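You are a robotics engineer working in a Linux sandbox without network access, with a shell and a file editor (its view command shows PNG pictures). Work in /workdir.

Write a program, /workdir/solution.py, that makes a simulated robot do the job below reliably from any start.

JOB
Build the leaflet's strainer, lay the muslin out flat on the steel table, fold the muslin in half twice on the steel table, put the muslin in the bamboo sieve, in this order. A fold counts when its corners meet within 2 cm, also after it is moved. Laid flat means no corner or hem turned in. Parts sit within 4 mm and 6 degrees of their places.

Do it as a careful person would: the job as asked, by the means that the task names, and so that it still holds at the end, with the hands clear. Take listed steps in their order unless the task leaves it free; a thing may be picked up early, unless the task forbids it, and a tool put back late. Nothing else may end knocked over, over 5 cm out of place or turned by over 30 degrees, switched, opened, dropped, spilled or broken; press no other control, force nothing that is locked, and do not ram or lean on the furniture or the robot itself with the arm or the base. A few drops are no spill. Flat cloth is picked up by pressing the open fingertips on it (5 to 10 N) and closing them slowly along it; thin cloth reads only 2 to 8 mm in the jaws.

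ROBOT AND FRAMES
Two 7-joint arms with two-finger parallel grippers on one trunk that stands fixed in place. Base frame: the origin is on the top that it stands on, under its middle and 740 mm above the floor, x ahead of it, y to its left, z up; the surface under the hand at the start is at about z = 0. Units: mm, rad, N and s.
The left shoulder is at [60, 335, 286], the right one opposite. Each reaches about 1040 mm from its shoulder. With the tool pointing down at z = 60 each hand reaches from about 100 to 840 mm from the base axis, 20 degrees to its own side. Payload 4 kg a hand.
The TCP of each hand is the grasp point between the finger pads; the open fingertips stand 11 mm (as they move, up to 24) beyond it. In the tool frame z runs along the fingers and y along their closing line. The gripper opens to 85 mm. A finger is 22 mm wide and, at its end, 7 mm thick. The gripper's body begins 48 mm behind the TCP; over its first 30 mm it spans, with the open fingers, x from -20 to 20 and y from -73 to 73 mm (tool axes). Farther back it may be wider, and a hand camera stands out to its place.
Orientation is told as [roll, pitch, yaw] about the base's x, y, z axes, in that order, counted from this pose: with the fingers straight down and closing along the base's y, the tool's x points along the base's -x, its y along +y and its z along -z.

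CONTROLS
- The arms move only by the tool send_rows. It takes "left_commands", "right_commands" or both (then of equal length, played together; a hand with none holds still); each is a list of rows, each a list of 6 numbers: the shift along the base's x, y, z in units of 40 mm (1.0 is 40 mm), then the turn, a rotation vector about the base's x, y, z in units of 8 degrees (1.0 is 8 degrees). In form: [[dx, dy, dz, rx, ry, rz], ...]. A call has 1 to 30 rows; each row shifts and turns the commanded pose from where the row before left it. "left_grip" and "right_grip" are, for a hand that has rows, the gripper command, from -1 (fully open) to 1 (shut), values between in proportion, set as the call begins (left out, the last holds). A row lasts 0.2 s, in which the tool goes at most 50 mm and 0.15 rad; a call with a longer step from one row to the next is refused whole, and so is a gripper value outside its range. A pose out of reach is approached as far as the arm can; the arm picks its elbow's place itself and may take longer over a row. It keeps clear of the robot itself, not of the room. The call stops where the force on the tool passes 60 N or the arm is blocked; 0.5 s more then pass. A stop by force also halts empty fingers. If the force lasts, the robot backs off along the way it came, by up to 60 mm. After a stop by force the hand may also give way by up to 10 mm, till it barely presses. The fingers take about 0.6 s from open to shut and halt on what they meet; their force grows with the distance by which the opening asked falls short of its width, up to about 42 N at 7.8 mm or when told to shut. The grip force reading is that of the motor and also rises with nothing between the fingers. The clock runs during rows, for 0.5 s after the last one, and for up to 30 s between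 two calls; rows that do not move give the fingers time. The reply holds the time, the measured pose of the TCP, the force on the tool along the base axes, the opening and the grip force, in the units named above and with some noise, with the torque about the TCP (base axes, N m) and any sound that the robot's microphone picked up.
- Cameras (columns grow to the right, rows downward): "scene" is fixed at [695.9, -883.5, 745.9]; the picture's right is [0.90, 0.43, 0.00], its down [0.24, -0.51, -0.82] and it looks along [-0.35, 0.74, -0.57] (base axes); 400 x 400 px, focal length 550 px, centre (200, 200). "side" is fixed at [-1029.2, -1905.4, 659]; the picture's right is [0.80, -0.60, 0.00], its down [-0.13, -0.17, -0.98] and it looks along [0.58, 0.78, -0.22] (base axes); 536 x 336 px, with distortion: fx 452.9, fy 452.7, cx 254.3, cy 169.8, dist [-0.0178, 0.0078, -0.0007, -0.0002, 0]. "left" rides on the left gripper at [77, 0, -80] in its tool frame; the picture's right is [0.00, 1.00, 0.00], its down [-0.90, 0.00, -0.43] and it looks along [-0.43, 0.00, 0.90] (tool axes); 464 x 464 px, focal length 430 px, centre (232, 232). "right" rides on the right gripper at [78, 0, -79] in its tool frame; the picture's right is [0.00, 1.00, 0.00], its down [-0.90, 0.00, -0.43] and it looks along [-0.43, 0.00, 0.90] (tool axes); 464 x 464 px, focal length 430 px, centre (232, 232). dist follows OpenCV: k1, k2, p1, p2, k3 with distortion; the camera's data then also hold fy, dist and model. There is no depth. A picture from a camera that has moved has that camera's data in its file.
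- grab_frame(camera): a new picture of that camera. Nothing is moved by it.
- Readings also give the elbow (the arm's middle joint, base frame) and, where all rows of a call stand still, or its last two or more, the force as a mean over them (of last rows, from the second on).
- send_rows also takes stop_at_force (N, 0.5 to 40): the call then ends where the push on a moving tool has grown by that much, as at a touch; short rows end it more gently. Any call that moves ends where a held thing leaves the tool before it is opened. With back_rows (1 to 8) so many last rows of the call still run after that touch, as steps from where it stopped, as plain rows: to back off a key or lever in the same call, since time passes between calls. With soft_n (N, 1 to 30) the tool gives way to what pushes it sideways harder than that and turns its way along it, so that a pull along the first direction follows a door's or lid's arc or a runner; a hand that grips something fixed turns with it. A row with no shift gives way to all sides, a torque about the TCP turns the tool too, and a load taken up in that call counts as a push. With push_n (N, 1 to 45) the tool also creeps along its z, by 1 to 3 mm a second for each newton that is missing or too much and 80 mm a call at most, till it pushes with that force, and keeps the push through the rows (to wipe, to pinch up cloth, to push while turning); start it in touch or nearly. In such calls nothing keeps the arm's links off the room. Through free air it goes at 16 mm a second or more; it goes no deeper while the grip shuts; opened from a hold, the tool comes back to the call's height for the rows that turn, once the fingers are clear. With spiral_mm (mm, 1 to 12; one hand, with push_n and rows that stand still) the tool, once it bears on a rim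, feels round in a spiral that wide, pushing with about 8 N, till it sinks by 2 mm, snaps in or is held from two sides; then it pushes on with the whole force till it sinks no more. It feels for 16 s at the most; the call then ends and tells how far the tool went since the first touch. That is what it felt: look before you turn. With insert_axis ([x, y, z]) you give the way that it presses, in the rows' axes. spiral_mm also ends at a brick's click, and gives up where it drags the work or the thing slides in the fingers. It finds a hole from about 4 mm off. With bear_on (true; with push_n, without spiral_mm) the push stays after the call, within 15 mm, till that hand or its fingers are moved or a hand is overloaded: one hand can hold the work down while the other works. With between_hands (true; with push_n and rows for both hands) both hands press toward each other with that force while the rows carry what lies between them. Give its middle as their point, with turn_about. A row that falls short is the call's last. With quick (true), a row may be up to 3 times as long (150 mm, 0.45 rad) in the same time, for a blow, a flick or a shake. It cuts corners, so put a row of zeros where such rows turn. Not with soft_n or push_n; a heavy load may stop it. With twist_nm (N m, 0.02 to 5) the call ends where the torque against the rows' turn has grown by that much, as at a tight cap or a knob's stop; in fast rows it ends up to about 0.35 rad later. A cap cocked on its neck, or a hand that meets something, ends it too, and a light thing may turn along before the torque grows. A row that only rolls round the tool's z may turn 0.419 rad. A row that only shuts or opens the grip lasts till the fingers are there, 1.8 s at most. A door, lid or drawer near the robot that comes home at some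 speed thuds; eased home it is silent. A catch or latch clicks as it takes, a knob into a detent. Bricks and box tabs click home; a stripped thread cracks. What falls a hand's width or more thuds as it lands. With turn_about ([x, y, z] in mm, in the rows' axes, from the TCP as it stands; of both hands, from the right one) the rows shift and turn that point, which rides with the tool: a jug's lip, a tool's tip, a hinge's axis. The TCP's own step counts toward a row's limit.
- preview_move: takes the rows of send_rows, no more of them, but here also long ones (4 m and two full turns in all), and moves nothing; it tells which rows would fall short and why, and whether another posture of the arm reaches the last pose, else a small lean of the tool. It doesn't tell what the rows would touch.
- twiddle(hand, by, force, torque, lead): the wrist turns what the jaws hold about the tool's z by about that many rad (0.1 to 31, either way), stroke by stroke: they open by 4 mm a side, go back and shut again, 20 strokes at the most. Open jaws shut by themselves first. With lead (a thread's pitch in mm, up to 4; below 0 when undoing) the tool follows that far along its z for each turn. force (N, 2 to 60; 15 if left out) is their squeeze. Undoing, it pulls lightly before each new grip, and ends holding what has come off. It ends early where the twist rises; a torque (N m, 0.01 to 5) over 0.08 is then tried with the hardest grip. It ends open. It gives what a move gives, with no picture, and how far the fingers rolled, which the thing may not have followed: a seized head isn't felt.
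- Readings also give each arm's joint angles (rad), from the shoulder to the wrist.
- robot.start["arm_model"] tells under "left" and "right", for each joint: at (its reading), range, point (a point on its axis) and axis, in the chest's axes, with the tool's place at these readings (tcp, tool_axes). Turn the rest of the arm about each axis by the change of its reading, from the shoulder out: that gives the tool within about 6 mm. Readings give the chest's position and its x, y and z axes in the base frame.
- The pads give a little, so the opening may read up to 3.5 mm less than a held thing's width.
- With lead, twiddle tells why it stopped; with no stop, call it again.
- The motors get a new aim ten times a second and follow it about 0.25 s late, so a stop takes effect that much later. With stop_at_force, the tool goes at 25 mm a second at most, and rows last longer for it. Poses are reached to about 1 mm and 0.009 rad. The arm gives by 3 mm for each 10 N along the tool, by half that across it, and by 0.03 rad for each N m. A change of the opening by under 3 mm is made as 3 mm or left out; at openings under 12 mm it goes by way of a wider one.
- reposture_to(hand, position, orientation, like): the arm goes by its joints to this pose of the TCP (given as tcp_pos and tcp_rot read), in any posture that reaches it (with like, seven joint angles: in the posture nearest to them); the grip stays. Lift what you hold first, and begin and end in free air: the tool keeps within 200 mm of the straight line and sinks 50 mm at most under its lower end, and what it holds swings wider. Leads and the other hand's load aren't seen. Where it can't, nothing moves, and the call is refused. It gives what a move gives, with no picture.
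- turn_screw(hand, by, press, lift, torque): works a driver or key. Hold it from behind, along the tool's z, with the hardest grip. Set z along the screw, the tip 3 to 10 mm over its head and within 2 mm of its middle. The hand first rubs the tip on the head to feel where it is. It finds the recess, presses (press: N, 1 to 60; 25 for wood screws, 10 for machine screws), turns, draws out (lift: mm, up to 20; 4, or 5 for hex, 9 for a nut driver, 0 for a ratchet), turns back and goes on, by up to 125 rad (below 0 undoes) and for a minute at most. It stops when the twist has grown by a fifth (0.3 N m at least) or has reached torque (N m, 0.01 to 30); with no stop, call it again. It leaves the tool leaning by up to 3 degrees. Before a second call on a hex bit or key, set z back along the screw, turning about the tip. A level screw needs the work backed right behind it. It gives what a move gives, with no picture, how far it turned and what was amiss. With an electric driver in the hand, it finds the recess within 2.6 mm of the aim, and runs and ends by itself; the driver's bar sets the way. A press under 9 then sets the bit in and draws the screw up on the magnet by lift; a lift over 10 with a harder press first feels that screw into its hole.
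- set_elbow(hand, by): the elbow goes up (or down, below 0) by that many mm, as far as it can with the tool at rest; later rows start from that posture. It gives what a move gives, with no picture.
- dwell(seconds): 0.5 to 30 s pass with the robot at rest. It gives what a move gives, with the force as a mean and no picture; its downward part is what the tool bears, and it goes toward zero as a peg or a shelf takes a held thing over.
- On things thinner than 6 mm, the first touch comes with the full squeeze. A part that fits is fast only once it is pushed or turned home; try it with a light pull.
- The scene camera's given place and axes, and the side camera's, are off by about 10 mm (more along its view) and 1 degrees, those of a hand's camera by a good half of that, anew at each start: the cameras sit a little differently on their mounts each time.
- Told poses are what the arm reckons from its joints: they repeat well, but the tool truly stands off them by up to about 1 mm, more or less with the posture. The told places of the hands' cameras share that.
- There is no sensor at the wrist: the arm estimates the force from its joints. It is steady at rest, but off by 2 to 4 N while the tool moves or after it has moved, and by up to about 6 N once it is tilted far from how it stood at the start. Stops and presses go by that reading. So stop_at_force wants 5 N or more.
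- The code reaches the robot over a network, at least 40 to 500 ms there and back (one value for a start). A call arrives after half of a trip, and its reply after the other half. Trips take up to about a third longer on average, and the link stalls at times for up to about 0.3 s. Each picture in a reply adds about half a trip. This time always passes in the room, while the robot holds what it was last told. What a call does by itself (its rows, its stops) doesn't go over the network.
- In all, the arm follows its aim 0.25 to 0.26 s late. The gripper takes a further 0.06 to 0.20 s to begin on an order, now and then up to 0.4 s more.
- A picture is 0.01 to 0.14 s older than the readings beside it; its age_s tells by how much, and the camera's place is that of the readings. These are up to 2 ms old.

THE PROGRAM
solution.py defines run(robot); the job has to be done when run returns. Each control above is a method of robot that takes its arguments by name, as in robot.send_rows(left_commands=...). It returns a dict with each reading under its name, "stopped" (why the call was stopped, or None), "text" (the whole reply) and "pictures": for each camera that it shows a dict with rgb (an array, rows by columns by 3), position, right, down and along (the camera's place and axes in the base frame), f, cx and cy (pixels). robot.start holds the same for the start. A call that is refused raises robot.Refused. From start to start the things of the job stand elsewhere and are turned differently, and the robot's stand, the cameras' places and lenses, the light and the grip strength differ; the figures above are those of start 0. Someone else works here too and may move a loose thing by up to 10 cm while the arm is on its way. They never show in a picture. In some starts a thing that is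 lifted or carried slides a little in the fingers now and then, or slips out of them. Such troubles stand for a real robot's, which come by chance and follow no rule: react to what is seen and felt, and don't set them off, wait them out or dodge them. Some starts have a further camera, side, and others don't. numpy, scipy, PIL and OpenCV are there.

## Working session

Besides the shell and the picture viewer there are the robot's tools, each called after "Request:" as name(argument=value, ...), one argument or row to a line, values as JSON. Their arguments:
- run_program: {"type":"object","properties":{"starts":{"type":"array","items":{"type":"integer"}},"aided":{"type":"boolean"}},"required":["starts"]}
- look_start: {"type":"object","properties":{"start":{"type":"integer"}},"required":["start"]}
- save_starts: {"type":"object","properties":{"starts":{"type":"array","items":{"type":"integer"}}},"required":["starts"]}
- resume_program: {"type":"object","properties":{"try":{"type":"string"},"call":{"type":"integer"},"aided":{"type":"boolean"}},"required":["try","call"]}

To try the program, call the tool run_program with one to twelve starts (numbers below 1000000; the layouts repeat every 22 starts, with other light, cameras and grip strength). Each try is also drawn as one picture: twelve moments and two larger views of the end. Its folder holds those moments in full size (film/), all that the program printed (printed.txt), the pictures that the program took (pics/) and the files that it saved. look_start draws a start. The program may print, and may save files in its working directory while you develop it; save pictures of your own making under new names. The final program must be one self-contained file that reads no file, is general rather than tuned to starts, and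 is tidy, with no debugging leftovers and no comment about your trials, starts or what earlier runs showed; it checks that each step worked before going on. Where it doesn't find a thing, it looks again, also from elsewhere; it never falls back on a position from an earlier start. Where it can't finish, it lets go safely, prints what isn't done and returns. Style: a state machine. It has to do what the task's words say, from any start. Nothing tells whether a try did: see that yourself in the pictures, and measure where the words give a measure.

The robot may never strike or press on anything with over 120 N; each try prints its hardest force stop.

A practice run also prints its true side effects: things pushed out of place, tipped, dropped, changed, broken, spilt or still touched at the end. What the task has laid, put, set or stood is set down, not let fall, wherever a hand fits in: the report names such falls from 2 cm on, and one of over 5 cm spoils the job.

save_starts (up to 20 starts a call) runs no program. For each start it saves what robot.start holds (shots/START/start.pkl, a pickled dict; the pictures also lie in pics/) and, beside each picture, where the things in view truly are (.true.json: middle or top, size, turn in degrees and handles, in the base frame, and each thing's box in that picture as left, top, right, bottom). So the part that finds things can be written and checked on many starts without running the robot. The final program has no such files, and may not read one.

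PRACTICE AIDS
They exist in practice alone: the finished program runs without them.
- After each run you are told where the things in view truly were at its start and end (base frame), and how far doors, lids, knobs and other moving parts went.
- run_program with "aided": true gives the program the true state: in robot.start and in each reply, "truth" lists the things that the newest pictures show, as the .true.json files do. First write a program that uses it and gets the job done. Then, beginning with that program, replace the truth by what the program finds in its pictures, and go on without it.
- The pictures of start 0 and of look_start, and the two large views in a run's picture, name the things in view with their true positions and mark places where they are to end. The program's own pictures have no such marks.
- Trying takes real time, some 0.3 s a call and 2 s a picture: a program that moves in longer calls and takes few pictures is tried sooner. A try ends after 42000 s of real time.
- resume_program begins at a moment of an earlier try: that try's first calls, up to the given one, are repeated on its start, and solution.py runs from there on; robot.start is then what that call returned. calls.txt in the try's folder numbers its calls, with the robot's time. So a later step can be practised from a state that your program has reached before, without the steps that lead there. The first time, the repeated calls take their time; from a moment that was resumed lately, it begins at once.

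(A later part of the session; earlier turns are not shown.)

```bash
cd /workdir; cat src/50_strainer.py src/shim.py src/x_build.py; cat tools/mk.sh tools/st.py
```

```text
# ---------------------------------------------------------------- the strainer

# Where the leaflet puts the parts, in the pan's frame.
SEATS = {BATTEN: (pose(0, -55, 66), pose(0, 55, 66)), SIEVE: (pose(0, 0, 83),)}
GRIPPED_WIDTH = {BATTEN: (12, 18), SIEVE: (4.5, 11)}
PART_OPENING = 32
# Views of the table (x, y, yaw, tilt), for the left and the right camera together.
LOOKOUTS = (((510, 290, 150, 0), (400, -280, 240, 10)), ((240, 270, 150, 25), (330, -20, 270, 10)))
MORE_LOOKOUTS = (((560, 200, 210, 0), (200, -250, 210, 30)), ((220, 60, 180, 25), (530, -400, 180, 0)))


def lookout(x, y, yaw, tilt):
    return eye_pose((x, y, 0), 540, yaw, tilt)


def holds_of(shape):
    """The ways to grip a part, as the hand's pose in its frame."""
    for flip, pitch in itertools.product((0, 180), (0, 10, -10, 20, -20, 28, -28)):
        tips = 24 * np.cos(np.radians(pitch)) + 11 * abs(np.sin(np.radians(pitch)))
        if shape is BATTEN:
            yield from (pose(x, 0, tips + 3, flip, pitch) for x in (0, 20, -20, 40, -40))
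        else:
            yield from (pose(*103.5 * direction(wall), tips + 11, wall + 90 + flip, pitch) for wall in range(0, 360, 90))


def balls_of(thing, holder):
    """Balls along a part's lower edges, in the frame of the hand that holds it."""
    x, y, _ = thing.shape.size / 2 - 8
    points = [(a, b, 12) for a in np.linspace(-x, x, 7) for b in np.linspace(-y, y, int(y / 30) + 2)]
    return np.column_stack([to_local(holder, to_base(thing.pose, points)), np.full(len(points), 12)])


class Strainer:
    """Finds the pan, the battens and the sieve, and puts them together."""

    def __init__(self, arms, room):
        self.arms, self.room = arms, room
        self.pan = self.leaflet = None
        self.parts = {BATTEN: [], SIEVE: []}

    def sweep(self, lookouts):
        return [view for pair in lookouts
                for view in self.arms.look_from({hand: lookout(*where) for hand, where in zip(HANDS, pair)})]

    def survey(self):
        """Learns how the cameras sit, from the pan and the sieve, and where the leaflet and the table's edges are."""
        arms = self.arms
        for hand, where in zip(HANDS, LOOKOUTS[0]):
            arms.mounts[hand][:] = 0
            arms.reposture(hand, lookout(*where))
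        views = self.sweep(LOOKOUTS)
        marks = candidates(SIEVE, views, count=1) + candidates(PAN, views, count=1)
        if len(marks) < 2:
            raise Setback("the pan or the sieve is not in view")
        for turn, distance in ((-80, 340), (0, 440), (80, 340)):
            views += arms.look_from({
                hand: arms.viewpoint(hand, at_height(mark.pose, mark.shape.size[2]), distance,
                                     180 + SIDE[hand] * turn + np.arange(-30, 31, 15), (0, 12, 25, 35))
                for hand, mark in zip(HANDS, marks)})
        fit(marks, views, (26, 20, 14, 7, 4, 3), calibrate=True)
        if min(mark.match for mark in marks) < 0.7:
            raise Setback("the pictures of the pan and the sieve do not agree")
        self.pan = marks[1]
        arms.casts = {hand: np.median([view.cast for view in views if view.hand == hand], axis=0) for hand in HANDS}
        self.leaflet = find_leaflet(views) or find_leaflet(views + self.sweep(MORE_LOOKOUTS))
        if self.leaflet is None:
            raise Setback("the leaflet is not in view")
        for view in views:
            view.hide(self.leaflet.solids(8)[0])
        table = find_table(views)
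        if table is None:
            raise Setback("the steel table is not in view")
        self.room.wall, self.room.right_edge, self.room.left_edge = table
        self.room.things = [self.leaflet, self.pan]

    def inspect_pan(self):
        """Measures the pan and whatever lies on it."""
        self.arms.park("left")
        top = at_height(self.pan.pose, 75)
        views = [self.arms.look_at("right", top - [0, 45, 0], 370, [270], [tilt]) for tilt in (0, 52)]
        for shape in (SIEVE, BATTEN):
            found = find(shape, views, SEATS[shape][0][2], ANYHOW)
            self.parts[shape] = [part for part in found if part.pose[2] > 40 and length(part.pose[:2] - top[:2]) < 110]
            for part, view in itertools.product(self.parts[shape], views):
                for solid in part.solids():
                    view.hide(solid)
            if self.parts[SIEVE]:
                break
        pan = Thing(PAN, self.pan.pose.copy())
        fit([pan], views, (7, 4, 3))
        note('panfit', pan.pose, pan.seen, pan.match)
        if pan.match < 0.55 or length(pan.pose - self.pan.pose) > 12:
            self.pan = (candidates(PAN, self.sweep(LOOKOUTS), count=1) or [self.pan])[0]
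            raise Setback("the pan is not where it was")
        self.pan = pan
        self.update_room()

    def find_loose_parts(self):
        """Looks over the table for the parts that are not on the pan."""
        views, loose = [], {}
        for lookouts in (LOOKOUTS, MORE_LOOKOUTS):
            for view in self.sweep(lookouts):
                for solid in (self.leaflet.solids(8)[0], self.pan.solids(18)[0]):
                    view.hide(solid)
                views.append(view)
            loose = {shape: find(shape, views)[:len(seats) - len(self.parts[shape])] for shape, seats in SEATS.items()}
            if all(len(self.parts[shape] + loose[shape]) == len(seats) for shape, seats in SEATS.items()):
                break
        for shape in SEATS:
            self.parts[shape] += loose[shape]
        self.update_room()

    def update_room(self):
        self.room.things = [self.leaflet, self.pan] + self.parts[BATTEN] + self.parts[SIEVE]

    def sits(self, part, seat):
        off = part.pose - placed(self.pan.pose, seat)
        return length(off[:2]) < 3 and abs(off[2]) < 3.5 and abs(wrap(off[3], part.shape.period)) < 3

    def free_seats(self, shape):
        return [seat for seat in SEATS[shape] if not any(self.sits(part, seat) for part in self.parts[shape])]

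    def plan(self, part, seat, hands=HANDS):
        """The easiest way to bring the part to its seat: the cost, the hand, its hold and the seat, turned to suit."""
        def cost(hand, p, ignore):
            tight = max(0, 8 - self.room.clearance(hand_balls(p, PART_OPENING), ignore))
            return max(strain(hand, p), strain(hand, p + pose(z=max(40, 140 - p[2])))) ** 3 + tight / 8

        plans = []
        for hand, hold in itertools.product(hands, holds_of(part.shape)):
            pick = unwound(hand, placed(part.pose, hold))
            awkward = cost(hand, pick, [part]) + abs(hold[4]) / 200 + abs(hold[0]) / 150 * (part.shape is BATTEN)
            for turned in (seat - pose(yaw=hold[3]), seat - pose(yaw=hold[3] + 180)):
                put = unwound(hand, placed(placed(self.pan.pose, turned), hold))
                plans.append((awkward + cost(hand, put, [part, self.pan] + self.parts[BATTEN]) + abs(put[3] - pick[3]) / 900,
                              hand, hold, turned))
        return min(plans, key=lambda plan: plan[0])

    def add(self, shape):
        """Puts one more part of this shape in its place."""
        self.find_loose_parts()
        seats = self.free_seats(shape)
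        parts = [part for part in self.parts[shape] if not any(self.sits(part, seat) for seat in SEATS[shape])]
        if not parts:
            raise Setback(f"no loose {shape.name} is in view")
        pairings = [[(part, self.plan(part, seat)) for part, seat in zip(parts, order)] for order in itertools.permutations(seats)]
        pairing = min(pairings, key=lambda pairs: sum(plan[0] for _, plan in pairs))
        part, (_, hand, hold, seat) = min(pairing, key=lambda pair: pair[0].pose[0] - 10 * pair[0].pose[2])
        self.arms.park(OTHER[hand])
        grasp = self.pick(hand, part, hold)
        try:
            self.seat(hand, part, grasp, seat)
        except Slipped:
            raise
        except Setback:
            self.put_back(hand, part, grasp)
            raise

    def pick(self, hand, part, hold):
        arms, yaw = self.arms, part.pose[3]
        fit([part], [arms.look_at(hand, part.pose[:3], 330, yaw + np.array([60, 90, 120, 240, 270, 300]))])
        grasp = unwound(hand, placed(part.pose, hold))
        arms.travel({hand: grasp + pose(z=75)}, PART_OPENING)
        close_up = Thing(part.shape, part.pose.copy(), pose(4, 4, 0.01, 2, 0.01, 0.01))
        fit([close_up], [arms.look(hand)], (6, 4, 3))
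        if min(part.match, close_up.match) < 0.4 or length(close_up.pose - part.pose) > 5:
            raise Setback(f"the {part.shape.name} is not where it was")
        arms.move({hand: grasp + pose(z=40)}, rest=0)
        if arms.move({hand: grasp}, step=5, stop_at_force=12):
            raise Setback(f"the fingers met something above the {part.shape.name}")
        arms.grip([hand], 0, rest=1)
        self.check_grip(hand, part)
        return grasp

    def check_grip(self, hand, part):
        low, high = GRIPPED_WIDTH[part.shape]
        if not low < self.arms.opening(hand) < high:
            raise Slipped(f"the {part.shape.name} is not between the fingers")

    def carry(self, hand, part, grasp, goal):
        arms = self.arms
        up = arms.pose(hand)
        up[2] = max(goal[2], up[2] + 30)
        arms.move({hand: up}, step=35)
        arms.move(arms.route({hand: goal}, load=balls_of(part, grasp), ignore=[part]), step=35, rest=2)
        self.check_grip(hand, part)
        arms.check_arrival({hand: goal})

    def measure_held(self, hand, part, grasp):
        """Looks with the other camera where the held part and the pan under it are."""
        arms, watcher = self.arms, OTHER[hand]
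        expected = placed(arms.pose(hand), seen_from(grasp, part.pose))
        view = arms.look_at(watcher, at_height(expected, 110), 420, [180 + 90 * SIDE[watcher]], [45])
        arms.park(watcher)
        along = direction(arms.pose(hand)[3])
        slides = [(other.pose - expected)[:2] @ along for other in candidates(part.shape, [view], expected[2])]
        play = pose(*(0.1 + 20 * np.abs(along)), 3, 0.05, 5, 5 if part.shape is SIEVE else 0.01)
        guesses = [Thing(part.shape, expected + pose(*slide * along), play)
                   for slide in [0] + slides if abs(slide) < 110]
        for guess in guesses:
            fit([guess], [view], (16, 10, 5, 3))
        held = max(guesses, key=lambda guess: guess.match)
        for solid in held.solids():
            view.hide(solid)
        pan = Thing(PAN, self.pan.pose.copy(), pose(3, 0.1, 0.01, 0.05, 0.01, 0.01))
        fit([pan], [view], (4, 3))
        note('held', [(g.pose, round(g.match, 2)) for g in guesses], 'expected', expected, 'pan', pan.pose[:2], pan.match, true('sieve'))
        if pan.match < 0.35 or held.match < 0.45:
            raise Setback(f"the pan or the held {part.shape.name} is not where it was")
        return held, pan

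    def seat(self, hand, part, grasp, seat):
        """Lowers the part into its seat, and feels for the notches if it stops short of them."""
        arms = self.arms
        hover = placed(placed(self.pan.pose, seat), seen_from(part.pose, grasp)) + pose(z=50)
        self.carry(hand, part, grasp, unwound(hand, hover))
        held, pan = self.measure_held(hand, part, grasp)
        goal = placed(placed(pan.pose, seat), seen_from(held.pose, arms.pose(hand)))
        goal[3] = arms.pose(hand)[3] + wrap(goal[3] - arms.pose(hand)[3])
        for above in (22, 14):
            arms.move({hand: goal + pose(z=above)}, step=15)
        arms.check_arrival({hand: goal + pose(z=above)})
        touched = arms.move({hand: goal - pose(z=2)}, step=3, stop_at_force=8)
        note('touched', hand, goal, touched, arms.pose(hand) - goal, arms.force(hand), true('sieve'))
        if part.shape is BATTEN and arms.pose(hand)[2] > goal[2] + 3:
            arms.shift([hand], (0, 0, 0), push_n=8, spiral_mm=4, insert_axis=[0, 0, -1])
            note('spiral', arms.pose(hand) - goal, true('sieve'))
        self.let_go(hand)

    def put_back(self, hand, part, grasp):
        self.arms.park(OTHER[hand])
        self.carry(hand, part, grasp, grasp + pose(z=110))
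        self.arms.move({hand: grasp + pose(z=20)})
        self.arms.move({hand: grasp}, step=4, stop_at_force=9)
        self.let_go(hand)

    def let_go(self, hand):
        self.arms.grip([hand], PART_OPENING, rest=1)
        self.arms.shift([hand], (0, 0, 70), step=25)

# ---- practice shim
import re, pickle, time, builtins, traceback, sys
np.set_printoptions(precision=1,suppress=True,linewidth=250)
_f=open('log.txt','w'); _T0=time.time()
class Spy:
    n=0; t=0; truth={}
    def __init__(s,r):
        s.r=r; s.Refused=r.Refused; s.start=r.start
        if 'left_tcp_pos' not in s.start: s.start=r.dwell(seconds=0.5)
        s.last=s.start
    def __getattr__(s,name):
        def call(**k):
            r=getattr(s.r,name)(**k); Spy.n+=1
            if r.get('truth'): Spy.truth=r['truth']
            if name=='grab_frame':
                fr=sys._getframe(1).f_locals.get('self')
                pickle.dump(dict(r,arms={a:b for a,b in s.last.items() if a!='pictures'},mounts=getattr(fr,'mounts',None),casts=getattr(fr,'casts',{})),open(f'p{Spy.n:03d}.pkl','wb'))
            elif 'left_tcp_pos' in r:
                s.last=r; Spy.t=r['t']
                extra=[l for l in r['text'].split('\n') if not l.startswith(('left_','right_','t:','chest','left joints','right joints')) and 'as much as was asked' not in l]
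                if extra or name!='send_rows': note('   !',name,str(extra)[:260])
            return r
        return call
def note(*a): builtins.print(f'[{Spy.n} t{Spy.t:.0f} r{time.time()-_T0:.0f}]',*[round(float(x),2) if isinstance(x,(float,np.floating)) else re.sub(r'(\.\d\d)\d+',r'\1',re.sub(r'np.float\d+|array|\n','',str(x))) for x in a],file=_f,flush=True)
def true(name):
    return [(t['centre'],t['yaw'],t['tilt']) if name!='muslin' else (np.array(t['own_corners'],int).tolist(),t['top_z'],t['lies_open'],sorted(round(float(length(np.subtract(a,b)))) for a,b in itertools.combinations(t['own_corners'],2))) for t in Spy.truth if name in t['name'] and 'centre' in t]
def build(robot):
    room=Room(); arms=Arms(robot,room); S=Strainer(arms,room)
    S.survey(); note('survey',arms.mounts,S.leaflet.pose,room.wall,room.right_edge,room.left_edge)
    for it in range(7):
        try:
            S.inspect_pan(); note('pan',S.pan.pose,S.pan.match,[(p.pose,round(p.match,2)) for k in SEATS for p in S.parts[k]],true('pan'),true('sieve'))
            if not S.free_seats(SIEVE): break
            S.add(BATTEN if S.free_seats(BATTEN) and not S.parts[SIEVE] else SIEVE)
        except Setback as e:
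            note('SETBACK',e)
            for h in HANDS:
                if arms.pose(h)[2]<200: S.let_go(h)
    pickle.dump(dict(mounts=arms.mounts,casts=arms.casts,leaflet=S.leaflet.pose,pan=S.pan.pose,sieve=S.parts[SIEVE][0].pose,table=(room.wall,room.right_edge,room.left_edge)),open('state.pk','wb'))
    arms.park(*HANDS); note('BUILT')
    return room,arms,S
#!/bin/bash
cd /workdir; cat src/[1-7]*.py src/shim.py "$@" > solution.py; python3 -c "import solution"
# writes tmp/st.py: restore(robot) for the given run dirs (picked by the true leaflet + mounts are per start, so key on joint/time)
import sys,pickle,numpy as np,re
out={}
for d in sys.argv[1:]:
    d,call=d.split(':')
    st=pickle.load(open(f'runs/{d}/state.pk','rb'))
    t=float([l for l in open(f'runs/{d}/calls.txt') if l.startswith(call+' ')][0].split()[1])
    cv=lambda v:{k:cv(x) for k,x in v.items()} if isinstance(v,dict) else np.array(v).tolist()
    out[t]=cv(st)
open('tmp/st.py','w').write(f'STATES={out!r}\n'+'''
def restore(robot):
    st=STATES[min(STATES,key=lambda t:abs(t-robot.r.start.get('t',robot.start['t']-1)))]
    pickle.dump(st,open('state.pk','wb'))
    room=Room(); room.wall,room.right_edge,room.left_edge=st['table']
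    room.things=[Thing(s,np.array(st[s.name])) for s in (LEAFLET,PAN,SIEVE)]
    arms=Arms(robot,room); arms.mounts={h:np.array(m) for h,m in st['mounts'].items()}; arms.casts={h:np.array(m) for h,m in st.get('casts',{}).items()}
    arms.last_yaw={h:unwound(h,arms.pose(h))[3] for h in HANDS}
    S=Strainer(arms,room); S.leaflet,S.pan=room.things[:2]; S.parts[SIEVE]=room.things[2:]
    return room,arms,S
''')
```

```bash
cd /workdir; cat src/60_muslin.py
```

```text
# ---------------------------------------------------------------- the muslin

SIEVE_WALLS = Shape("sieve", tuple(box for wall in ((99, 108), (-108, -99))
                                  for box in ((wall, (-108, 108), (0, 42)), ((-108, 108), wall, (0, 42)))), 90)
HEM = 315            # the muslin's side
FINGERTIPS = 24      # how far the shut fingertips stand beyond the grasp point
PINCH_OPENING = 36
LAYING_DRAG = 60
STYLE = dict(inset=16, push=9, lay_tilt=0, lay_step=30, turn=0, unpinch=0, open=24, pat=1, stroke=4, hold=20, speed=10)


def holding(tip):
    """The hand's pose in which its fingertips have this pose, with their lowest edge at its height."""
    edge = np.abs(axes_of(tip)[2, :2]) @ [11, 8]
    return pose(*to_base(tip, [0, 0, FINGERTIPS]) + [0, 0, edge], *tip[3:])


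def fingertips(p):
    return to_base(p, [0, 0, -FINGERTIPS])[:2]


def widened(poses, span):
    """The two hands' poses, with their fingertips so far apart."""
    way = fingertips(poses["left"]) - fingertips(poses["right"])
    return {hand: p + pose(*SIDE[hand] * unit(way) * (span - length(way)) / 2) for hand, p in poses.items()}


def awkwardness(room, poses):
    """Near 0 where the hands take these poses with ease and in the clear, over 1 at the limit."""
    cost, bodies = 0.0, []
    for hand, p in poses.items():
        balls = arm_balls(hand, p, PINCH_OPENING)
        radii = balls[:, 3]
        free = np.minimum(room.distances(balls[:, :3]), np.where(radii > 10, balls[:, 2], np.inf)) - radii
        cost += strain(hand, p) ** 4 + 7 * max(0, 1 - (free / np.clip(1.3 * radii - 5, 12, 32)).min()) ** 2
        bodies.append(balls)
    if len(poses) > 1:
        crossed = (poses["right"] - poses["left"])[1]
        cost += (max(0, 35 - gap(*bodies)) / 18) ** 2 + (max(0, crossed) / 200) ** 2
    return cost


def plan_course(room, stations, limit=np.inf, give=(45, 45, 35), free=(YAW, PITCH, ROLL)):
    """Leans the hands to suit, at each of these poses of their fingertips. Gives the cost and the hands' poses.

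    `give` is the yaw, pitch and roll that cost as much as a pose at the limit. At the first pose, only
    the `free` angles change.
    """
    hands = list(stations[0])
    leans, worst, course = np.zeros((len(hands), 6)), 0.0, []
    for station in stations:
        def poses(leans):
            return {hand: holding(station[hand] + lean) for hand, lean in zip(hands, leans)}

        def cost(leans, before=leans):
            return awkwardness(room, poses(leans)) + ((np.vstack([leans, leans - before])[:, 3:] / give) ** 2).sum() / 3

        changes = [way * change.reshape(-1, 6) for j, change in enumerate(np.eye(leans.size)) for way in (6, -6)
                   if j % 6 in ((YAW, PITCH, ROLL) if course else free)]
        least, improving = cost(leans), True
        while improving and least > 0.02:
            improving = False
            for change in changes:
                while (value := cost(leans + change)) < least - 0.003:
                    least, leans, improving = value, leans + change, True
        course.append(poses(leans))
        on_the_way = zip(*(between(course[-2:][0][hand], course[-1][hand], 4) for hand in hands))
        worst = max(worst, least, *(awkwardness(room, dict(zip(hands, pair))) for pair in on_the_way))
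        if worst > limit:
            return np.inf, None
    return worst, course


# Which hand takes the left end of a line of cloth, and how each is turned to it.
TWO_HANDED = list(itertools.product((HANDS, HANDS[::-1]), itertools.product((90, 270), repeat=2)))


def line(middle, span, splay=0.0):
    """The poses of the left and the right end of a line that lies across this pose, each so far turned outward."""
    return [placed(middle, pose(0, side * span / 2, 0, side * splay)) for side in (1, -1)]


def plan_line(room, lines, limit=3.0, holds=TWO_HANDED, **options):
    """The easiest way to hold a line of cloth by its ends and take it through these places: cost, hold and course.

    Each place is given as the poses of the line's left and right end.
    """
    best = np.inf, None, None
    for hold in holds:
        stations = [{} for _ in lines]
        for ends, hand, yaw in zip(zip(*lines), *hold):
            tips = [placed(end, pose(yaw=yaw)) for end in ends]
            for station, tip in zip(stations, tips):
                station[hand] = tip + unwound(hand, tips[0]) - tips[0]
        cost, course = plan_course(room, stations, min(limit, best[0]), **options)
        if course:
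            best = cost, hold, course
    return best


def side_of(box, k):
    """The pose of the middle of a box's side, facing inwards, that side's length and the box's depth."""
    a, b, _, far = np.roll(box, -k, axis=0)
    return pose(*(a + b) / 2, 0, heading(far - a)), length(b - a), length(far - a)


def folding(box, k, F):
    """The way of side k of the box over to the opposite side, and on past it."""
    side, width, depth = side_of(box, k)
    run = depth - F['bite'] - F['short']
    arc = [(0, 0, -F['roll'] / F['tilt'])] + [(ahead * run, rise * run, tilt) for ahead, rise, tilt in ((0.04, 0.09, 0), (0.25, 0.29, 0), (0.48, F['arc'], 0.2), (0.7, 0.8 * F['arc'], 0.6))]
    arc += [(run - 30, 38 + F['z'], 1), (run, F['z'], 1), (run + F['sweep'], F['z'] + F['rise'], 1)]
    return [line(placed(side, pose(F['bite'] - F['opening'] / 2 + ahead, 0, z, 0, F['tilt'] * tilt)),
             width - 2 * F['side'] - F['slack'] * (z > 0)) for ahead, z, tilt in arc]


def stowing(box, k, sieve, turn, F):
    """The way of side k of the folded muslin up and into the sieve, where it trails the rest behind it."""
    side, width, depth = side_of(box, k)
    floor = pose(*sieve[:2], sieve[2] + 4, side[3] + wrap(sieve[3] + turn - side[3]))
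    end = F['inset'] - depth / 2 + 15
    lift = [placed(side, pose(F['inset'] + ahead, 0, z, 0, -F['roll'] * (z == 0))) for ahead, z in ((0, 0), (4, 45), (50, 130), (90, 190))]
    lay = [placed(floor, pose(end + behind, 0, z, 0, -tilt)) for behind, z, tilt in
           ((158 - F['inset'], 225, 0), (158 - F['inset'], 160 - F['inset'], 0), (70, 95, 0), (20, 42, F['tilt'] / 2), (0, F['z'], F['tilt']))]
    carry = between(lift[-1], lay[0], 4)[:-1]
    carry[:, 2] = lay[0][2]
    return [line(p, width - 2 * F['side'] - F['slack'] * (p[2] > 0)) for p in lift + list(carry) + lay]


def trailing(start, end, drop, tilt=0):
    """The way of a line of cloth up till the rest hangs free, and its way down so that the rest trails behind it."""
    end = pose(*end[:3], start[3] + wrap(end[3] - start[3]))
    down = [placed(end, pose(-behind, 0, z, 0, lean * tilt)) for behind, z, lean in
            ((drop + LAYING_DRAG, drop + 30, 0), (0.5 * drop + 45, 0.5 * drop, 0), (40, 28, 1), (0, 6, 1))]
    up = [start + pose(z=z) for z in (0, 60, down[0][2])]
    return up + list(between(up[-1], down[0], 1 + int(abs(end[3] - start[3]) / 35))), down


def lanes_in(room):
    """For each direction of laying, the cost and the best place for the open muslin's middle."""
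    middles = Grid((220, -60), (460, 300), 10).points.reshape(-1, 2)
    rim = np.array([p for p in itertools.product(np.linspace(-HEM / 2, HEM / 2, 9), repeat=2) if HEM / 2 in np.abs(p)])
    lanes = []
    for angle in range(0, 360, 15):
        def crowding(points, z, margin):
            points = middles[:, None] + points @ axes_of(pose(yaw=angle))[:2, :2].T
            free = room.distances(at_height(points, z).reshape(-1, 3)).reshape(len(middles), -1)
            return (np.maximum(margin - np.minimum(free, room.left_edge - points[..., 1]).min(axis=1), 0) / 45) ** 2

        costs = (crowding(rim, 10, 50) + crowding(rim, 160, 110) + crowding(rim - [LAYING_DRAG + 30, 0], 10, 25)
                 + (length(middles - [340, 40]) / 300) ** 2)
        lanes.append((costs.min(), angle, middles[costs.argmin()]))
    return lanes


def hem_cost(outline, a, b):
    """Low where the outline between two tips looks like a whole hem between two corners."""
    span = length(b.place - a.place)
    bulge = (outline.stretch(a, b) - a.place) @ -across(unit(b.place - a.place))
    return (max(HEM - 10 - span, 4 * (span - HEM - 5), 0) / 100 + bulge.max() / 30 - bulge.min() / 100
            + sum(max(tip.angle - 92, (tip.angle - 92) / 6) for tip in (a, b)) / 40)


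class Muslin:
    """Spreads, folds and carries the muslin with both hands."""

    def __init__(self, arms, room):
        self.arms, self.room = arms, room
        self.lanes = lanes_in(room)
        self.place = min(self.lanes)[2]
        self.outline, self.let_go_at = None, []

    def glance(self, place, turn=35):
        """A view from each hand, looking back towards the robot, where the steel mirrors least."""
        return self.arms.look_from({
            hand: self.arms.viewpoint(hand, at_height(place + [-15, 50 * SIDE[hand]], 0), 560,
                                      [180 + turn * SIDE[hand]], (20, 28)) for hand in HANDS})

    def look(self):
        """Finds the whole outline."""
        views, place = [], self.place
        for elsewhere in ((330, -60), (330, 260), (200, 60)):
            views += self.glance(np.clip(place, (230, -90), (420, 170)))
            self.outline = find_cloth(views, self.room)
            if self.outline is not None and len(self.outline.hidden) < 12:
                break
            place = elsewhere if self.outline is None else self.outline.hidden.mean(axis=0)
        if self.outline is None:
            raise Setback("the muslin is not in view on the table")
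        self.place = self.outline.middle
        note('LOOK', len(views), round(self.outline.area / HEM ** 2, 2), self.outline.sides, self.outline.dents, self.place, true('muslin'))
        return self.outline

    def follow(self, course, step=30, **options):
        self.arms.move({hand: [poses[hand] for poses in course] for hand in course[0]}, step=step, **options)
        self.arms.check_arrival(course[-1])

    def hover(self, poses, opening):
        self.arms.travel({hand: p + pose(z=85) for hand, p in poses.items()}, opening)

    def pinch(self, poses, gathered=None):
        """Presses the open fingertips on the cloth and closes them along it."""
        arms, hands = self.arms, list(poses)
        arms.move({hand: p + pose(z=6) for hand, p in poses.items()}, step=20, rest=2)
        arms.shift(hands, (0, 0, 0), rest=7, push_n=STYLE['push'])
        if gathered:
            arms.move({hand: arms.pose(hand) + gathered[hand] - poses[hand] for hand in hands}, step=8, push_n=STYLE['push'])
        arms.grip(hands, 0, push_n=STYLE['push'])
        note('pinched', [arms.opening(h) for h in hands])
        self.check_hold(hands)

    def hems(self, poses, outward, expected, reach):
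        """How far beyond each hand's fingertips, if they had these poses, its camera sees the cloth end."""
        found = {}
        for hand, p in poses.items():
            view, inward = self.arms.look(hand), unit(fingertips(poses[OTHER[hand]]) - fingertips(p))
            beyond = (hem_beyond(view, fingertips(p) + expected * outward + aside * inward, outward, reach) for aside in (0, 15, 30, 45))
            found[hand] = next((distance for distance in beyond if distance is not None), None)
        return found

    def check_hold(self, hands):
        if min(map(self.arms.opening, hands)) < 0.4:
            raise Slipped("the muslin is not between the fingers")

    def let_go(self, hands):
        self.arms.grip(hands, PINCH_OPENING)
        self.arms.shift(hands, (0, 0, 70), step=20, rest=0)

    def plan_laying(self, a, b, flipped):
        """The easiest way to lift the muslin by two tips and lay it out behind them."""
        tips = [pose(*tip.place - STYLE['inset'] * tip.outward, 0, heading(tip.outward)) for tip in (b, a)[::1 - 2 * flipped]]
        way = (tips[0] - tips[1])[:2]
        start, splay = pose(*(tips[0] + tips[1])[:3] / 2, heading(way) - 90), 135 if flipped else 45
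        for tip, side in zip(tips, (1, -1)):
            tip[3] = start[3] + side * splay + wrap(tip[3] - start[3] - side * splay) + side * STYLE['turn']
        splay += STYLE['turn']
        span = min(length(way), HEM - 62)
        gathered = [tip - pose(*side * unit(way) * (length(way) - span) / 2) for tip, side in zip(tips, (1, -1))]
        holds = [hold for hold in TWO_HANDED if plan_line(self.room, [tips], 1.5, [hold], free=(YAW, PITCH))[2]]
        best, plan = min(self.lanes)[0] + 2, None
        for extra, angle, middle in sorted((cost + abs(wrap(angle - start[3])) / 300, angle, middle)
                                           for cost, angle, middle in self.lanes):
            if extra + 0.25 > best:
                break
            up, down = trailing(start, placed(pose(*middle, 0, angle), pose(HEM / 2 - 15)), HEM - 15, STYLE['lay_tilt'])
            lines = [tips, gathered] + [line(p, span, splay) for p in up[2:]] + [line(p, HEM - 30, splay) for p in down]
            cost, hold, course = plan_line(self.room, lines, min(1.5, best - extra), holds, free=(YAW, PITCH))
            if course:
                best, plan = cost + extra, (course[:len(up)], course[len(up):], middle)
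        return best, plan

    def stretch(self):
        """Draws the hands apart till the cloth between them is taut. Gives how far apart they are then."""
        arms = self.arms
        stopped = arms.move(widened({hand: arms.pose(hand) for hand in HANDS}, HEM + 30), step=3, stop_at_force=7)
        left, right = (fingertips(arms.pose(hand)) for hand in HANDS)
        note('stretch', stopped, length(left - right), [arms.opening(h) for h in HANDS])
        self.check_hold(HANDS)
        return length(left - right) - 8

    def spread(self, flipped):
        """Lifts the muslin by the two tips likeliest to be the ends of a hem, stretches it and lays it out."""
        outline = self.outline
        again = {tip.index: 1.5 * any(length(tip.place - place) < 55 for place in self.let_go_at) for tip in outline.tips}
        pairs = [(hem_cost(outline, a, b) + again[a.index] + again[b.index], a, b) for a, b in itertools.permutations(outline.tips, 2)
                 if length(a.place - b.place) > 130]
        for c, a, b in sorted(pairs, key=lambda pair: pair[0]):
            cost, plan = self.plan_laying(a, b, flipped)
            note('PAIR', c, a.place, a.angle, b.place, b.angle, 'flip', flipped, 'cost', cost, plan and plan[1][-1])
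            if plan:
                break
        else:
            raise Setback("no two tips of the muslin are within reach")
        course, down, self.place = plan
        self.hover(course[0], PINCH_OPENING)
        self.pinch(course[0], course[1])
        self.follow(course[2:], step=40)
        span = self.stretch()
        self.arms.robot.grab_frame(camera='scene'); note('hanging', true('muslin'))
        course = [widened(poses, span) for poses in down]
        self.follow(course, step=STYLE['lay_step'])
        self.let_go_at = [fingertips(p) for p in course[-1].values()]
        if STYLE['unpinch']:
            self.arms.shift(HANDS, (0, 0, -3), rest=4, push_n=7)
            self.arms.grip(HANDS, PINCH_OPENING, push_n=7)
        self.let_go(HANDS)

    def wipe_off(self, poses):
        """Opens the fingers and draws them over the ridge that they have pinched up."""
        self.arms.grip(poses, STYLE['open'])
        self.follow([poses], step=8)
        if STYLE['pat']:
            self.arms.shift(poses, (0, 0, 0), rest=3, push_n=6)
        self.arms.shift(poses, (0, 0, 60), step=20)

    def lay_down(self):
        """Sets down whatever the hands still hold of the muslin, trailing it across the free part of the table."""
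        arms = self.arms
        holders = [hand for hand in HANDS if 0.4 < arms.opening(hand) < 12 and arms.pose(hand)[2] > 45]
        if len(holders) == 2:
            height = min(arms.pose(hand)[2] for hand in HANDS) - 40
            arms.shift(HANDS, (0, 0, -height), step=30)
        elif holders:
            hand = holders[0]
            arms.grip([OTHER[hand]], PINCH_OPENING)
            arms.shift([OTHER[hand]], (0, 0, 50))
            arms.park(OTHER[hand])
            middle = min(self.lanes)[2]
            now = arms.pose(hand)
            way = unit(middle - now[:2])
            arms.move({hand: [pose(*middle - 60 * way, now[2], now[3]), pose(*middle + 120 * way, 35, now[3])]}, step=30)
        self.let_go(HANDS)

    def smooth(self, end, outward, run, backs=(170, 220)):
        """Holds the cloth down with one hand, and strokes it outward with the other, for this run up to the end."""
        arms, best, plan = self.arms, 1.5, None
        for back, (stroker, holder), flip, yaw in itertools.product(backs, (HANDS, HANDS[::-1]), (90, 270), (180, 120, 240)):
            hold = unwound(holder, pose(*end - (run + back) * outward, 0, yaw))
            first = unwound(stroker, pose(*end - run * outward, 0, heading(outward) + flip))
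            cost, course = plan_course(self.room, [{holder: hold, stroker: first + pose(*ahead * outward)} for ahead in (0, run)],
                                       best, give=(45, 20, 35))
            if course:
                best, plan = cost - 0.05, (stroker, holder, course)
        if plan is None:
            raise Setback("a corner of the muslin is out of reach")
        stroker, holder, (first, last) = plan
        arms.travel({hand: p + pose(z=60) for hand, p in first.items()}, 0)
        arms.move({hand: p + pose(z=3) for hand, p in first.items()}, step=20)
        arms.shift([holder], (0, 0, 0), rest=3, push_n=STYLE['hold'], bear_on=True)
        arms.move({stroker: last[stroker] + pose(z=3)}, step=STYLE['speed'], push_n=STYLE['stroke'])
        note('stroke', best, stroker, first[stroker], arms.pose(stroker) - last[stroker], arms.force(stroker), arms.force(holder))
        arms.shift(HANDS, (0, 0, 60), step=30)
        arms.look(stroker); note('stroked', true('muslin'))

    def snap(self, name):
        if STYLE.get('snap'): [self.arms.look(h) for h in HANDS]; note(name, true('muslin'))

    def fold(self, sides, F):
        plans = {k: plan_line(self.room, folding(self.outline.box, k, F), give=(25, 35, 35), free=(PITCH,)) for k in sides}
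        k = min(plans, key=lambda k: plans[k][0])
        cost, hold, course = plans[k]
        note('FOLD', cost, k, hold, self.outline.box[k], F, course and course[-2])
        if course is None:
            raise Setback("the muslin's corners are out of reach")
        way = direction(side_of(self.outline.box, k)[0][3])
        self.hover(course[0], F['opening'])
        hems = self.hems(course[0], -way, F['bite'] - F['opening'] / 2, 20); note('near hems', hems)
        self.pinch({hand: p + pose(*-way * (hems[hand] or 0)) for hand, p in course[0].items()})
        self.follow(course[1:-2], step=18)
        hems = self.hems(course[-2], way, F['short'], 25); note('far hems', hems, true('muslin'))
        course = [{hand: p + pose(*way * (hems[hand] or 0)) for hand, p in poses.items()} for poses in course]
        self.follow(course[-2:-1], step=10)
        self.wipe_off(course[-1])
        self.snap('up')
        ends = np.roll(self.outline.box, -k, axis=0)[2:]
        self.loose = ends.mean(axis=0) if len(sides) == 4 else min(ends, key=lambda end: length(end - self.loose))

    def stow(self, sieve, F):
        box = self.outline.box
        j = length(box - self.loose).argmin()
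        plans = [(*plan_line(self.room, stowing(box, k, sieve.pose, turn, F), give=(25, 35, 35), free=(PITCH,), limit=F['limit']), k) for turn in range(0, 360, 90) for k in (j, j - 1)]
        cost, hold, course, k = min(plans, key=lambda plan: plan[0])
        note('STOW', [p[0] for p in plans], hold, course and course[-1])
        if course is None:
            raise Setback("the folded muslin is out of reach")
        way = direction(side_of(box, k)[0][3])
        self.hover(course[0], F['opening'])
        hems = self.hems(course[0], -way, F['inset'], 20); note('near hems', hems)
        self.pinch({hand: p + pose(*-way * (hems[hand] or 0)) for hand, p in course[0].items()})
        self.follow(course[1:-4], step=25)
        self.arms.robot.grab_frame(camera='scene'); note('hanging', true('muslin'))
        self.follow(course[-4:], step=15)
        self.snap('down')
        self.arms.grip(HANDS, F['open'])
        self.arms.shift(HANDS, (0, 0, 90), step=15)
        self.snap('up')

    def halve(self, sides, F):
        plans = {}
        for k in sides:
            side, width, depth = side_of(self.outline.box, k)
            start = placed(side, pose(depth / 2 - F['shift']))
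            drop = depth / 2 - F['opening'] / 2 + 15
            end = placed(pose(*min(self.lanes)[2], 0, start[3]), pose(60))
            up, down = trailing(start, end, drop, F['tilt'])
            down.append(down[-1] + pose(*F['sweep'] * direction(start[3]), F['rise']))
            plans[k] = plan_line(self.room, [line(p + pose(z=4 * (p[2] > 0)), width - 2 * F['side'] - F['slack'] * (p[2] > 0)) for p in up + down[1:]], give=(25, 35, 35), free=(PITCH,))
        k = min(plans, key=lambda k: plans[k][0])
        cost, hold, course = plans[k]
        note('HALVE', cost, side_of(self.outline.box, k), hold, F, course and course[0])
        if course is None:
            raise Setback("the muslin is out of reach")
        self.hover(course[0], F['opening'])
        self.pinch(course[0])
        self.follow(course[1:-4], step=25)
        self.arms.robot.grab_frame(camera='scene'); note('hanging', true('muslin'))
        self.follow(course[-4:-1], step=15)
        self.wipe_off(course[-1])
        self.snap('up')
        self.open_side = side_of(self.outline.box, k)[0]
```

```bash
cd /workdir; cat tmp/r_full.py; cat tools/sp.py tools/looks.py tools/lg.sh tools/lib.py tools/pk.py; ls runs | tail -40
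```

```text
def run(robot):
  try:
    rng=np.random.default_rng(int(abs(sum(robot.start['left_tcp_pos']))*10+robot.start['pictures']['left']['rgb'].sum()%1000))
    room,arms,S=build(Spy(robot))
    sieve=S.parts[SIEVE][0]; room.things=[S.leaflet,S.pan,Thing(SIEVE_WALLS,sieve.pose)]
    if sieve.pose[2]<40: return
    M=Muslin(arms,room); stroked=False; flat=False; STYLE['snap']=1
    STYLE.update(turn=-90,inset=int(rng.choice([20,26])),unpinch=0,lay_step=int(rng.choice([30,48]))); note('STYLE',STYLE)
    for it in range(9):
        try:
            o=M.look()
            near=o.area>0.85*HEM**2 and o.sides.min()>296
            if near and o.dents.max()<13 and o.area>0.91*HEM**2: flat=True; break
            if it==8: break
            if near and not stroked and 13<=o.dents.max()<60:
                stroked=True
                k=o.dents.argmax(); c=o.corners[k]
                for j in (1,-1):
                    u,v=unit(c-o.corners[(k+j)%4]),unit(o.corners[(k-j)%4]-c)
                    try: M.smooth(c+max(14,o.dents[k])*v+15*u,u,2*o.dents[k]+60,(150,190))
                    except Setback as e: note('SETBACK',e)
            else:
                M.spread(False); stroked=False
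        except Setback as e:
            note('SETBACK',e); M.lay_down()
    note('FLAT',flat,it); print('FLAT',flat,it)
    if not flat: return
    M.fold(range(4),dict(side=14,bite=28,opening=34,roll=2,short=28,z=7,tilt=25,sweep=35,rise=0,arc=0.37,slack=6)); M.look()
    M.fold((1,3),dict(side=17,bite=30,opening=36,roll=3,short=32,z=10,tilt=25,sweep=37,rise=0,arc=0.37,slack=2))
    M.look()
    M.stow(sieve,dict(side=20,inset=35,opening=50,roll=0,z=8,tilt=0,slack=3,open=36,limit=4))
    arms.park('left'); arms.look_at('right',at_height(sieve.pose,90),370,[270],[0]); note('END',true('muslin')); arms.park(*HANDS)
  except Exception as e: note(traceback.format_exc()); print('EXC',e)
# one line per start: the spread history
import sys,re,glob
for d in sorted(glob.glob(f'runs/{sys.argv[1]}_*'),key=lambda d:int(d.split('start')[1])):
    out=[]
    for l in open(d+'/log.txt'):
        l=l.split('] ',1)[-1]
        if l.startswith('LOOK'):
            m=re.search(r'\]\], ([\d.]+), ([\d.]+), \[',l); v=l.split()[2]
            out.append(f"{round(float(m[2])*100)}" if m else f"v{v}")
        elif l.startswith('PAIR'): out.append(('F' if 'flip True' in l else 'P')+('x' if l.strip().endswith('None') else ''))
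        elif l.startswith('stretch'): out.append(f"({l.split()[1][0]}{float(l.split()[2]):.0f})")
        elif l.startswith('stroke '): out.append('s')
        elif l.startswith('SETBACK'): out.append('<'+l[8:].strip()[-22:]+'>')
        elif l.startswith(('BUILT','FLAT','Traceback')): out.append(l.strip()[:12])
    print(d[9:],' '.join(out))
# montage of all LOOKs of the runs: one row per run
exec(open('/workdir/tools/lib.py').read())
import re
cols=int(sys.argv[1]); cell=float(sys.argv[2]); ims=[]
for d in sys.argv[3:]:
    sel=slice(None)
    if ':' in d: d,a,b=d.split(':'); sel=slice(int(a) if a else None,int(b) if b else None)
    room=room_of(d); L=open(d+'/log.txt').read().split('\n'); files=sorted(glob.glob(d+'/p*.pkl')); row=[]
    for i,l in [(i,l) for i,l in enumerate(L) if ' LOOK ' in l][sel]:
        n=int(l[1:].split()[0]); k=int(l.split('LOOK ')[1].split()[0])
        V=[loadc(f,room) for f in [f for f in files if int(f.split('/p')[-1][:-4])<=n][-k:]]
        for v in V:
            for t in room.things: v.hide(t.solids(4)[0])
        o=find_cloth(V,room)
        if o is None: continue
        half=230; im=ortho(V,o,half=half,cell=cell); txt=''
        for m in L[i+1:]:
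            if ' LOOK ' in m: break
            if ' PAIR ' in m and not m.endswith('None'):
                for x,y in re.findall(r' \[ *(-?[\d.]+) +(-?[\d.]+) *\]',m)[:2]:
                    p=(half-(np.array([float(x),float(y)])-o.middle))/cell; cv2.drawMarker(im,(int(p[1]),int(p[0])),(0,0,0),cv2.MARKER_TILTED_CROSS,9,2)
            if ' pinched ' in m: txt+=m.split('pinched ')[1].replace(' ','')
            if ' stretch ' in m: txt+=' %d'%float(m.split('stretch ')[1].split()[1])
            if 'SETBACK' in m: txt+=' !'+m.split('SETBACK')[1][-14:]
        cv2.putText(im,txt,(2,im.shape[0]-4),0,0.4,(255,255,0),1); cv2.putText(im,f"{d.split('start')[1]}:{n} {o.area/992:.0f}%",(2,12),0,0.45,(255,0,0),1)
        row.append(im)
    ims+=row
mont(ims,cols,'tmp/v.png')
#!/bin/bash
# compact log
cat "$1/log.txt" | sed -E 's/np\.float64//g; s/array//g; s/\.0([],) ])/\1/g; s/ +/ /g; s/, /,/g; s/\[ /[/g; s/-0\. /0 /g; s/\. / /g' | grep -v "reposture_to \[\]" | cut -c1-${2:-260}
import glob,pickle,sys,time
sys.path.insert(0,'/workdir/tools')
from mont import mont
for f in sorted(glob.glob('/workdir/src/[1-8]*.py')): exec(compile(open(f).read(),f,'exec'))
np.set_printoptions(precision=1,suppress=True,linewidth=200)
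def load(f,mounts):
    r=pickle.load(open(f,'rb')); h,p=list(r['pictures'].items())[0]; a=r['arms']
    v=View(p,h,mounts[h],r.get('casts',{}).get(h)); rr=np.degrees(a[h+'_tcp_rot']); q=pose(*a[h+'_tcp_pos'],*rr[::-1])
    for b in finger_boxes(a[h+'_gripper_width']): v.hide(to_base(q,box_corners(b)))
    v.truth=r.get('truth'); v.arms=a
    return v
def draw(v,things,sc=1):
    im=cv2.resize(v.rgb.astype(np.uint8),None,fx=sc,fy=sc,interpolation=cv2.INTER_CUBIC)
    m=cv2.resize(v.clear,im.shape[1::-1])==0; im[m]=im[m]//2+np.array([0,60,0],np.uint8)
    for t in things:
        P,_=outline_points(t,v)
        for p in v.project(to_base(t.pose,P)): cv2.circle(im,tuple(int(x) for x in np.clip((p+.5)*sc,-1e4,1e4)),0 if sc<1.5 else 1,(0,255,0),-1)
    return im
def loadp(f):
    r=pickle.load(open(f,'rb')); return load(f,r['mounts'])
def tr(v,name): return [t for t in v.truth if name in t['name'] and 'centre' in t]
def room_of(d):
    st=pickle.load(open(d+'/state.pk','rb')); room=Room(); room.wall,room.right_edge,room.left_edge=st['table']
    room.things=[Thing(s,np.array(st[s.name])) for s in (LEAFLET,PAN,SIEVE)]; return room
def loadc(f,room):
    v=loadp(f); a=v.arms; o=OTHER[v.hand]; q=pose(*a[o+'_tcp_pos'],*np.degrees(a[o+'_tcp_rot'])[::-1])
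    for *c,r in hand_balls(q,a[o+'_gripper_width']): v.hide(c+box_corners([(-r,r)]*3)@v.told_axes.T)
    return v
def ortho(views,o,c=None,half=260,cell=1.6):
    c=np.round(o.middle if c is None else c); G=Grid(tuple(c-half),tuple(c+half),cell)
    ms=[(sample(v.balanced,v.project(at_height(G.points,2))),v.from_above(v.warmth,G,2)[1]) for v in views]
    im=ms[0][0]*0.5
    for a,s in ms[::-1]: im[s]=a[s]
    im=np.clip(im,0,255).astype(np.uint8); P=lambda p:tuple(np.round(G.pixel(p)).astype(int).tolist())
    if o is not None:
        for p in o.points[::2]: cv2.circle(im,P(p),0,(0,255,0),-1)
        for p in o.hidden: cv2.circle(im,P(p),1,(255,128,0),-1)
        for t in o.tips: cv2.line(im,P(t.place),P(t.place+t.outward*(170-t.angle)/3),(255,255,0),1)
    for t in tr(views[0],'muslin') if views[0].truth else []:
        for i,q in enumerate(t.get('own_corners',[])): cv2.circle(im,P(q),4,[(255,0,0),(0,200,0),(0,0,255),(255,0,255)][i],1)
    return im[::-1,::-1].copy()
import sys,pickle,cv2,numpy as np,glob,os
sys.path.insert(0,'tools')
from mont import mont
cols=int(sys.argv[1]); sc=float(sys.argv[2]); names=sys.argv[3:]
ims=[]
for n in names:
    r=pickle.load(open(n,'rb'))
    cam,p=list(r['pictures'].items())[0]
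    im=cv2.resize(p['rgb'],None,fx=sc,fy=sc,interpolation=cv2.INTER_CUBIC if sc>1 else cv2.INTER_AREA)
    for t in r.get('truth') or []:
        for i,c in enumerate(t.get('own_corners',[])):
            d=np.array(c)-p['position']; z=d@p['along']
            if z>0: cv2.circle(im,(int(sc*(p['cx']+p['f']*(d@p['right'])/z)),int(sc*(p['cy']+p['f']*(d@p['down'])/z))),4,[(255,0,0),(0,200,0),(0,0,255),(255,0,255)][i],1)
    if cam in('left','right'): im=im[::-1,::-1]
    ims.append(im)
mont(ims,cols,'tmp/v.png',[n.split('/')[-2][-7:]+' '+os.path.basename(n)[:-4] for n in names])
012_start8
013_start0
013_start1
013_start10
013_start11
013_start14
013_start16
013_start17
013_start20
013_start3
013_start9
014_start14
015_start10
016_start14
017_start14
018_start14
019_start14
020_start14
021_start14
022_start14
023_start14
024_start14
025_start14
026_start14
027_start0
027_start10
027_start11
027_start16
027_start17
027_start2
027_start3
027_start4
027_start5
027_start7
027_start8
027_start9
028_start14
029_start14
030_start14
031_start14
```

```bash
cd /workdir; tools/mk.sh src/x_build.py tmp/r_full.py
```

```text
(no output)
```

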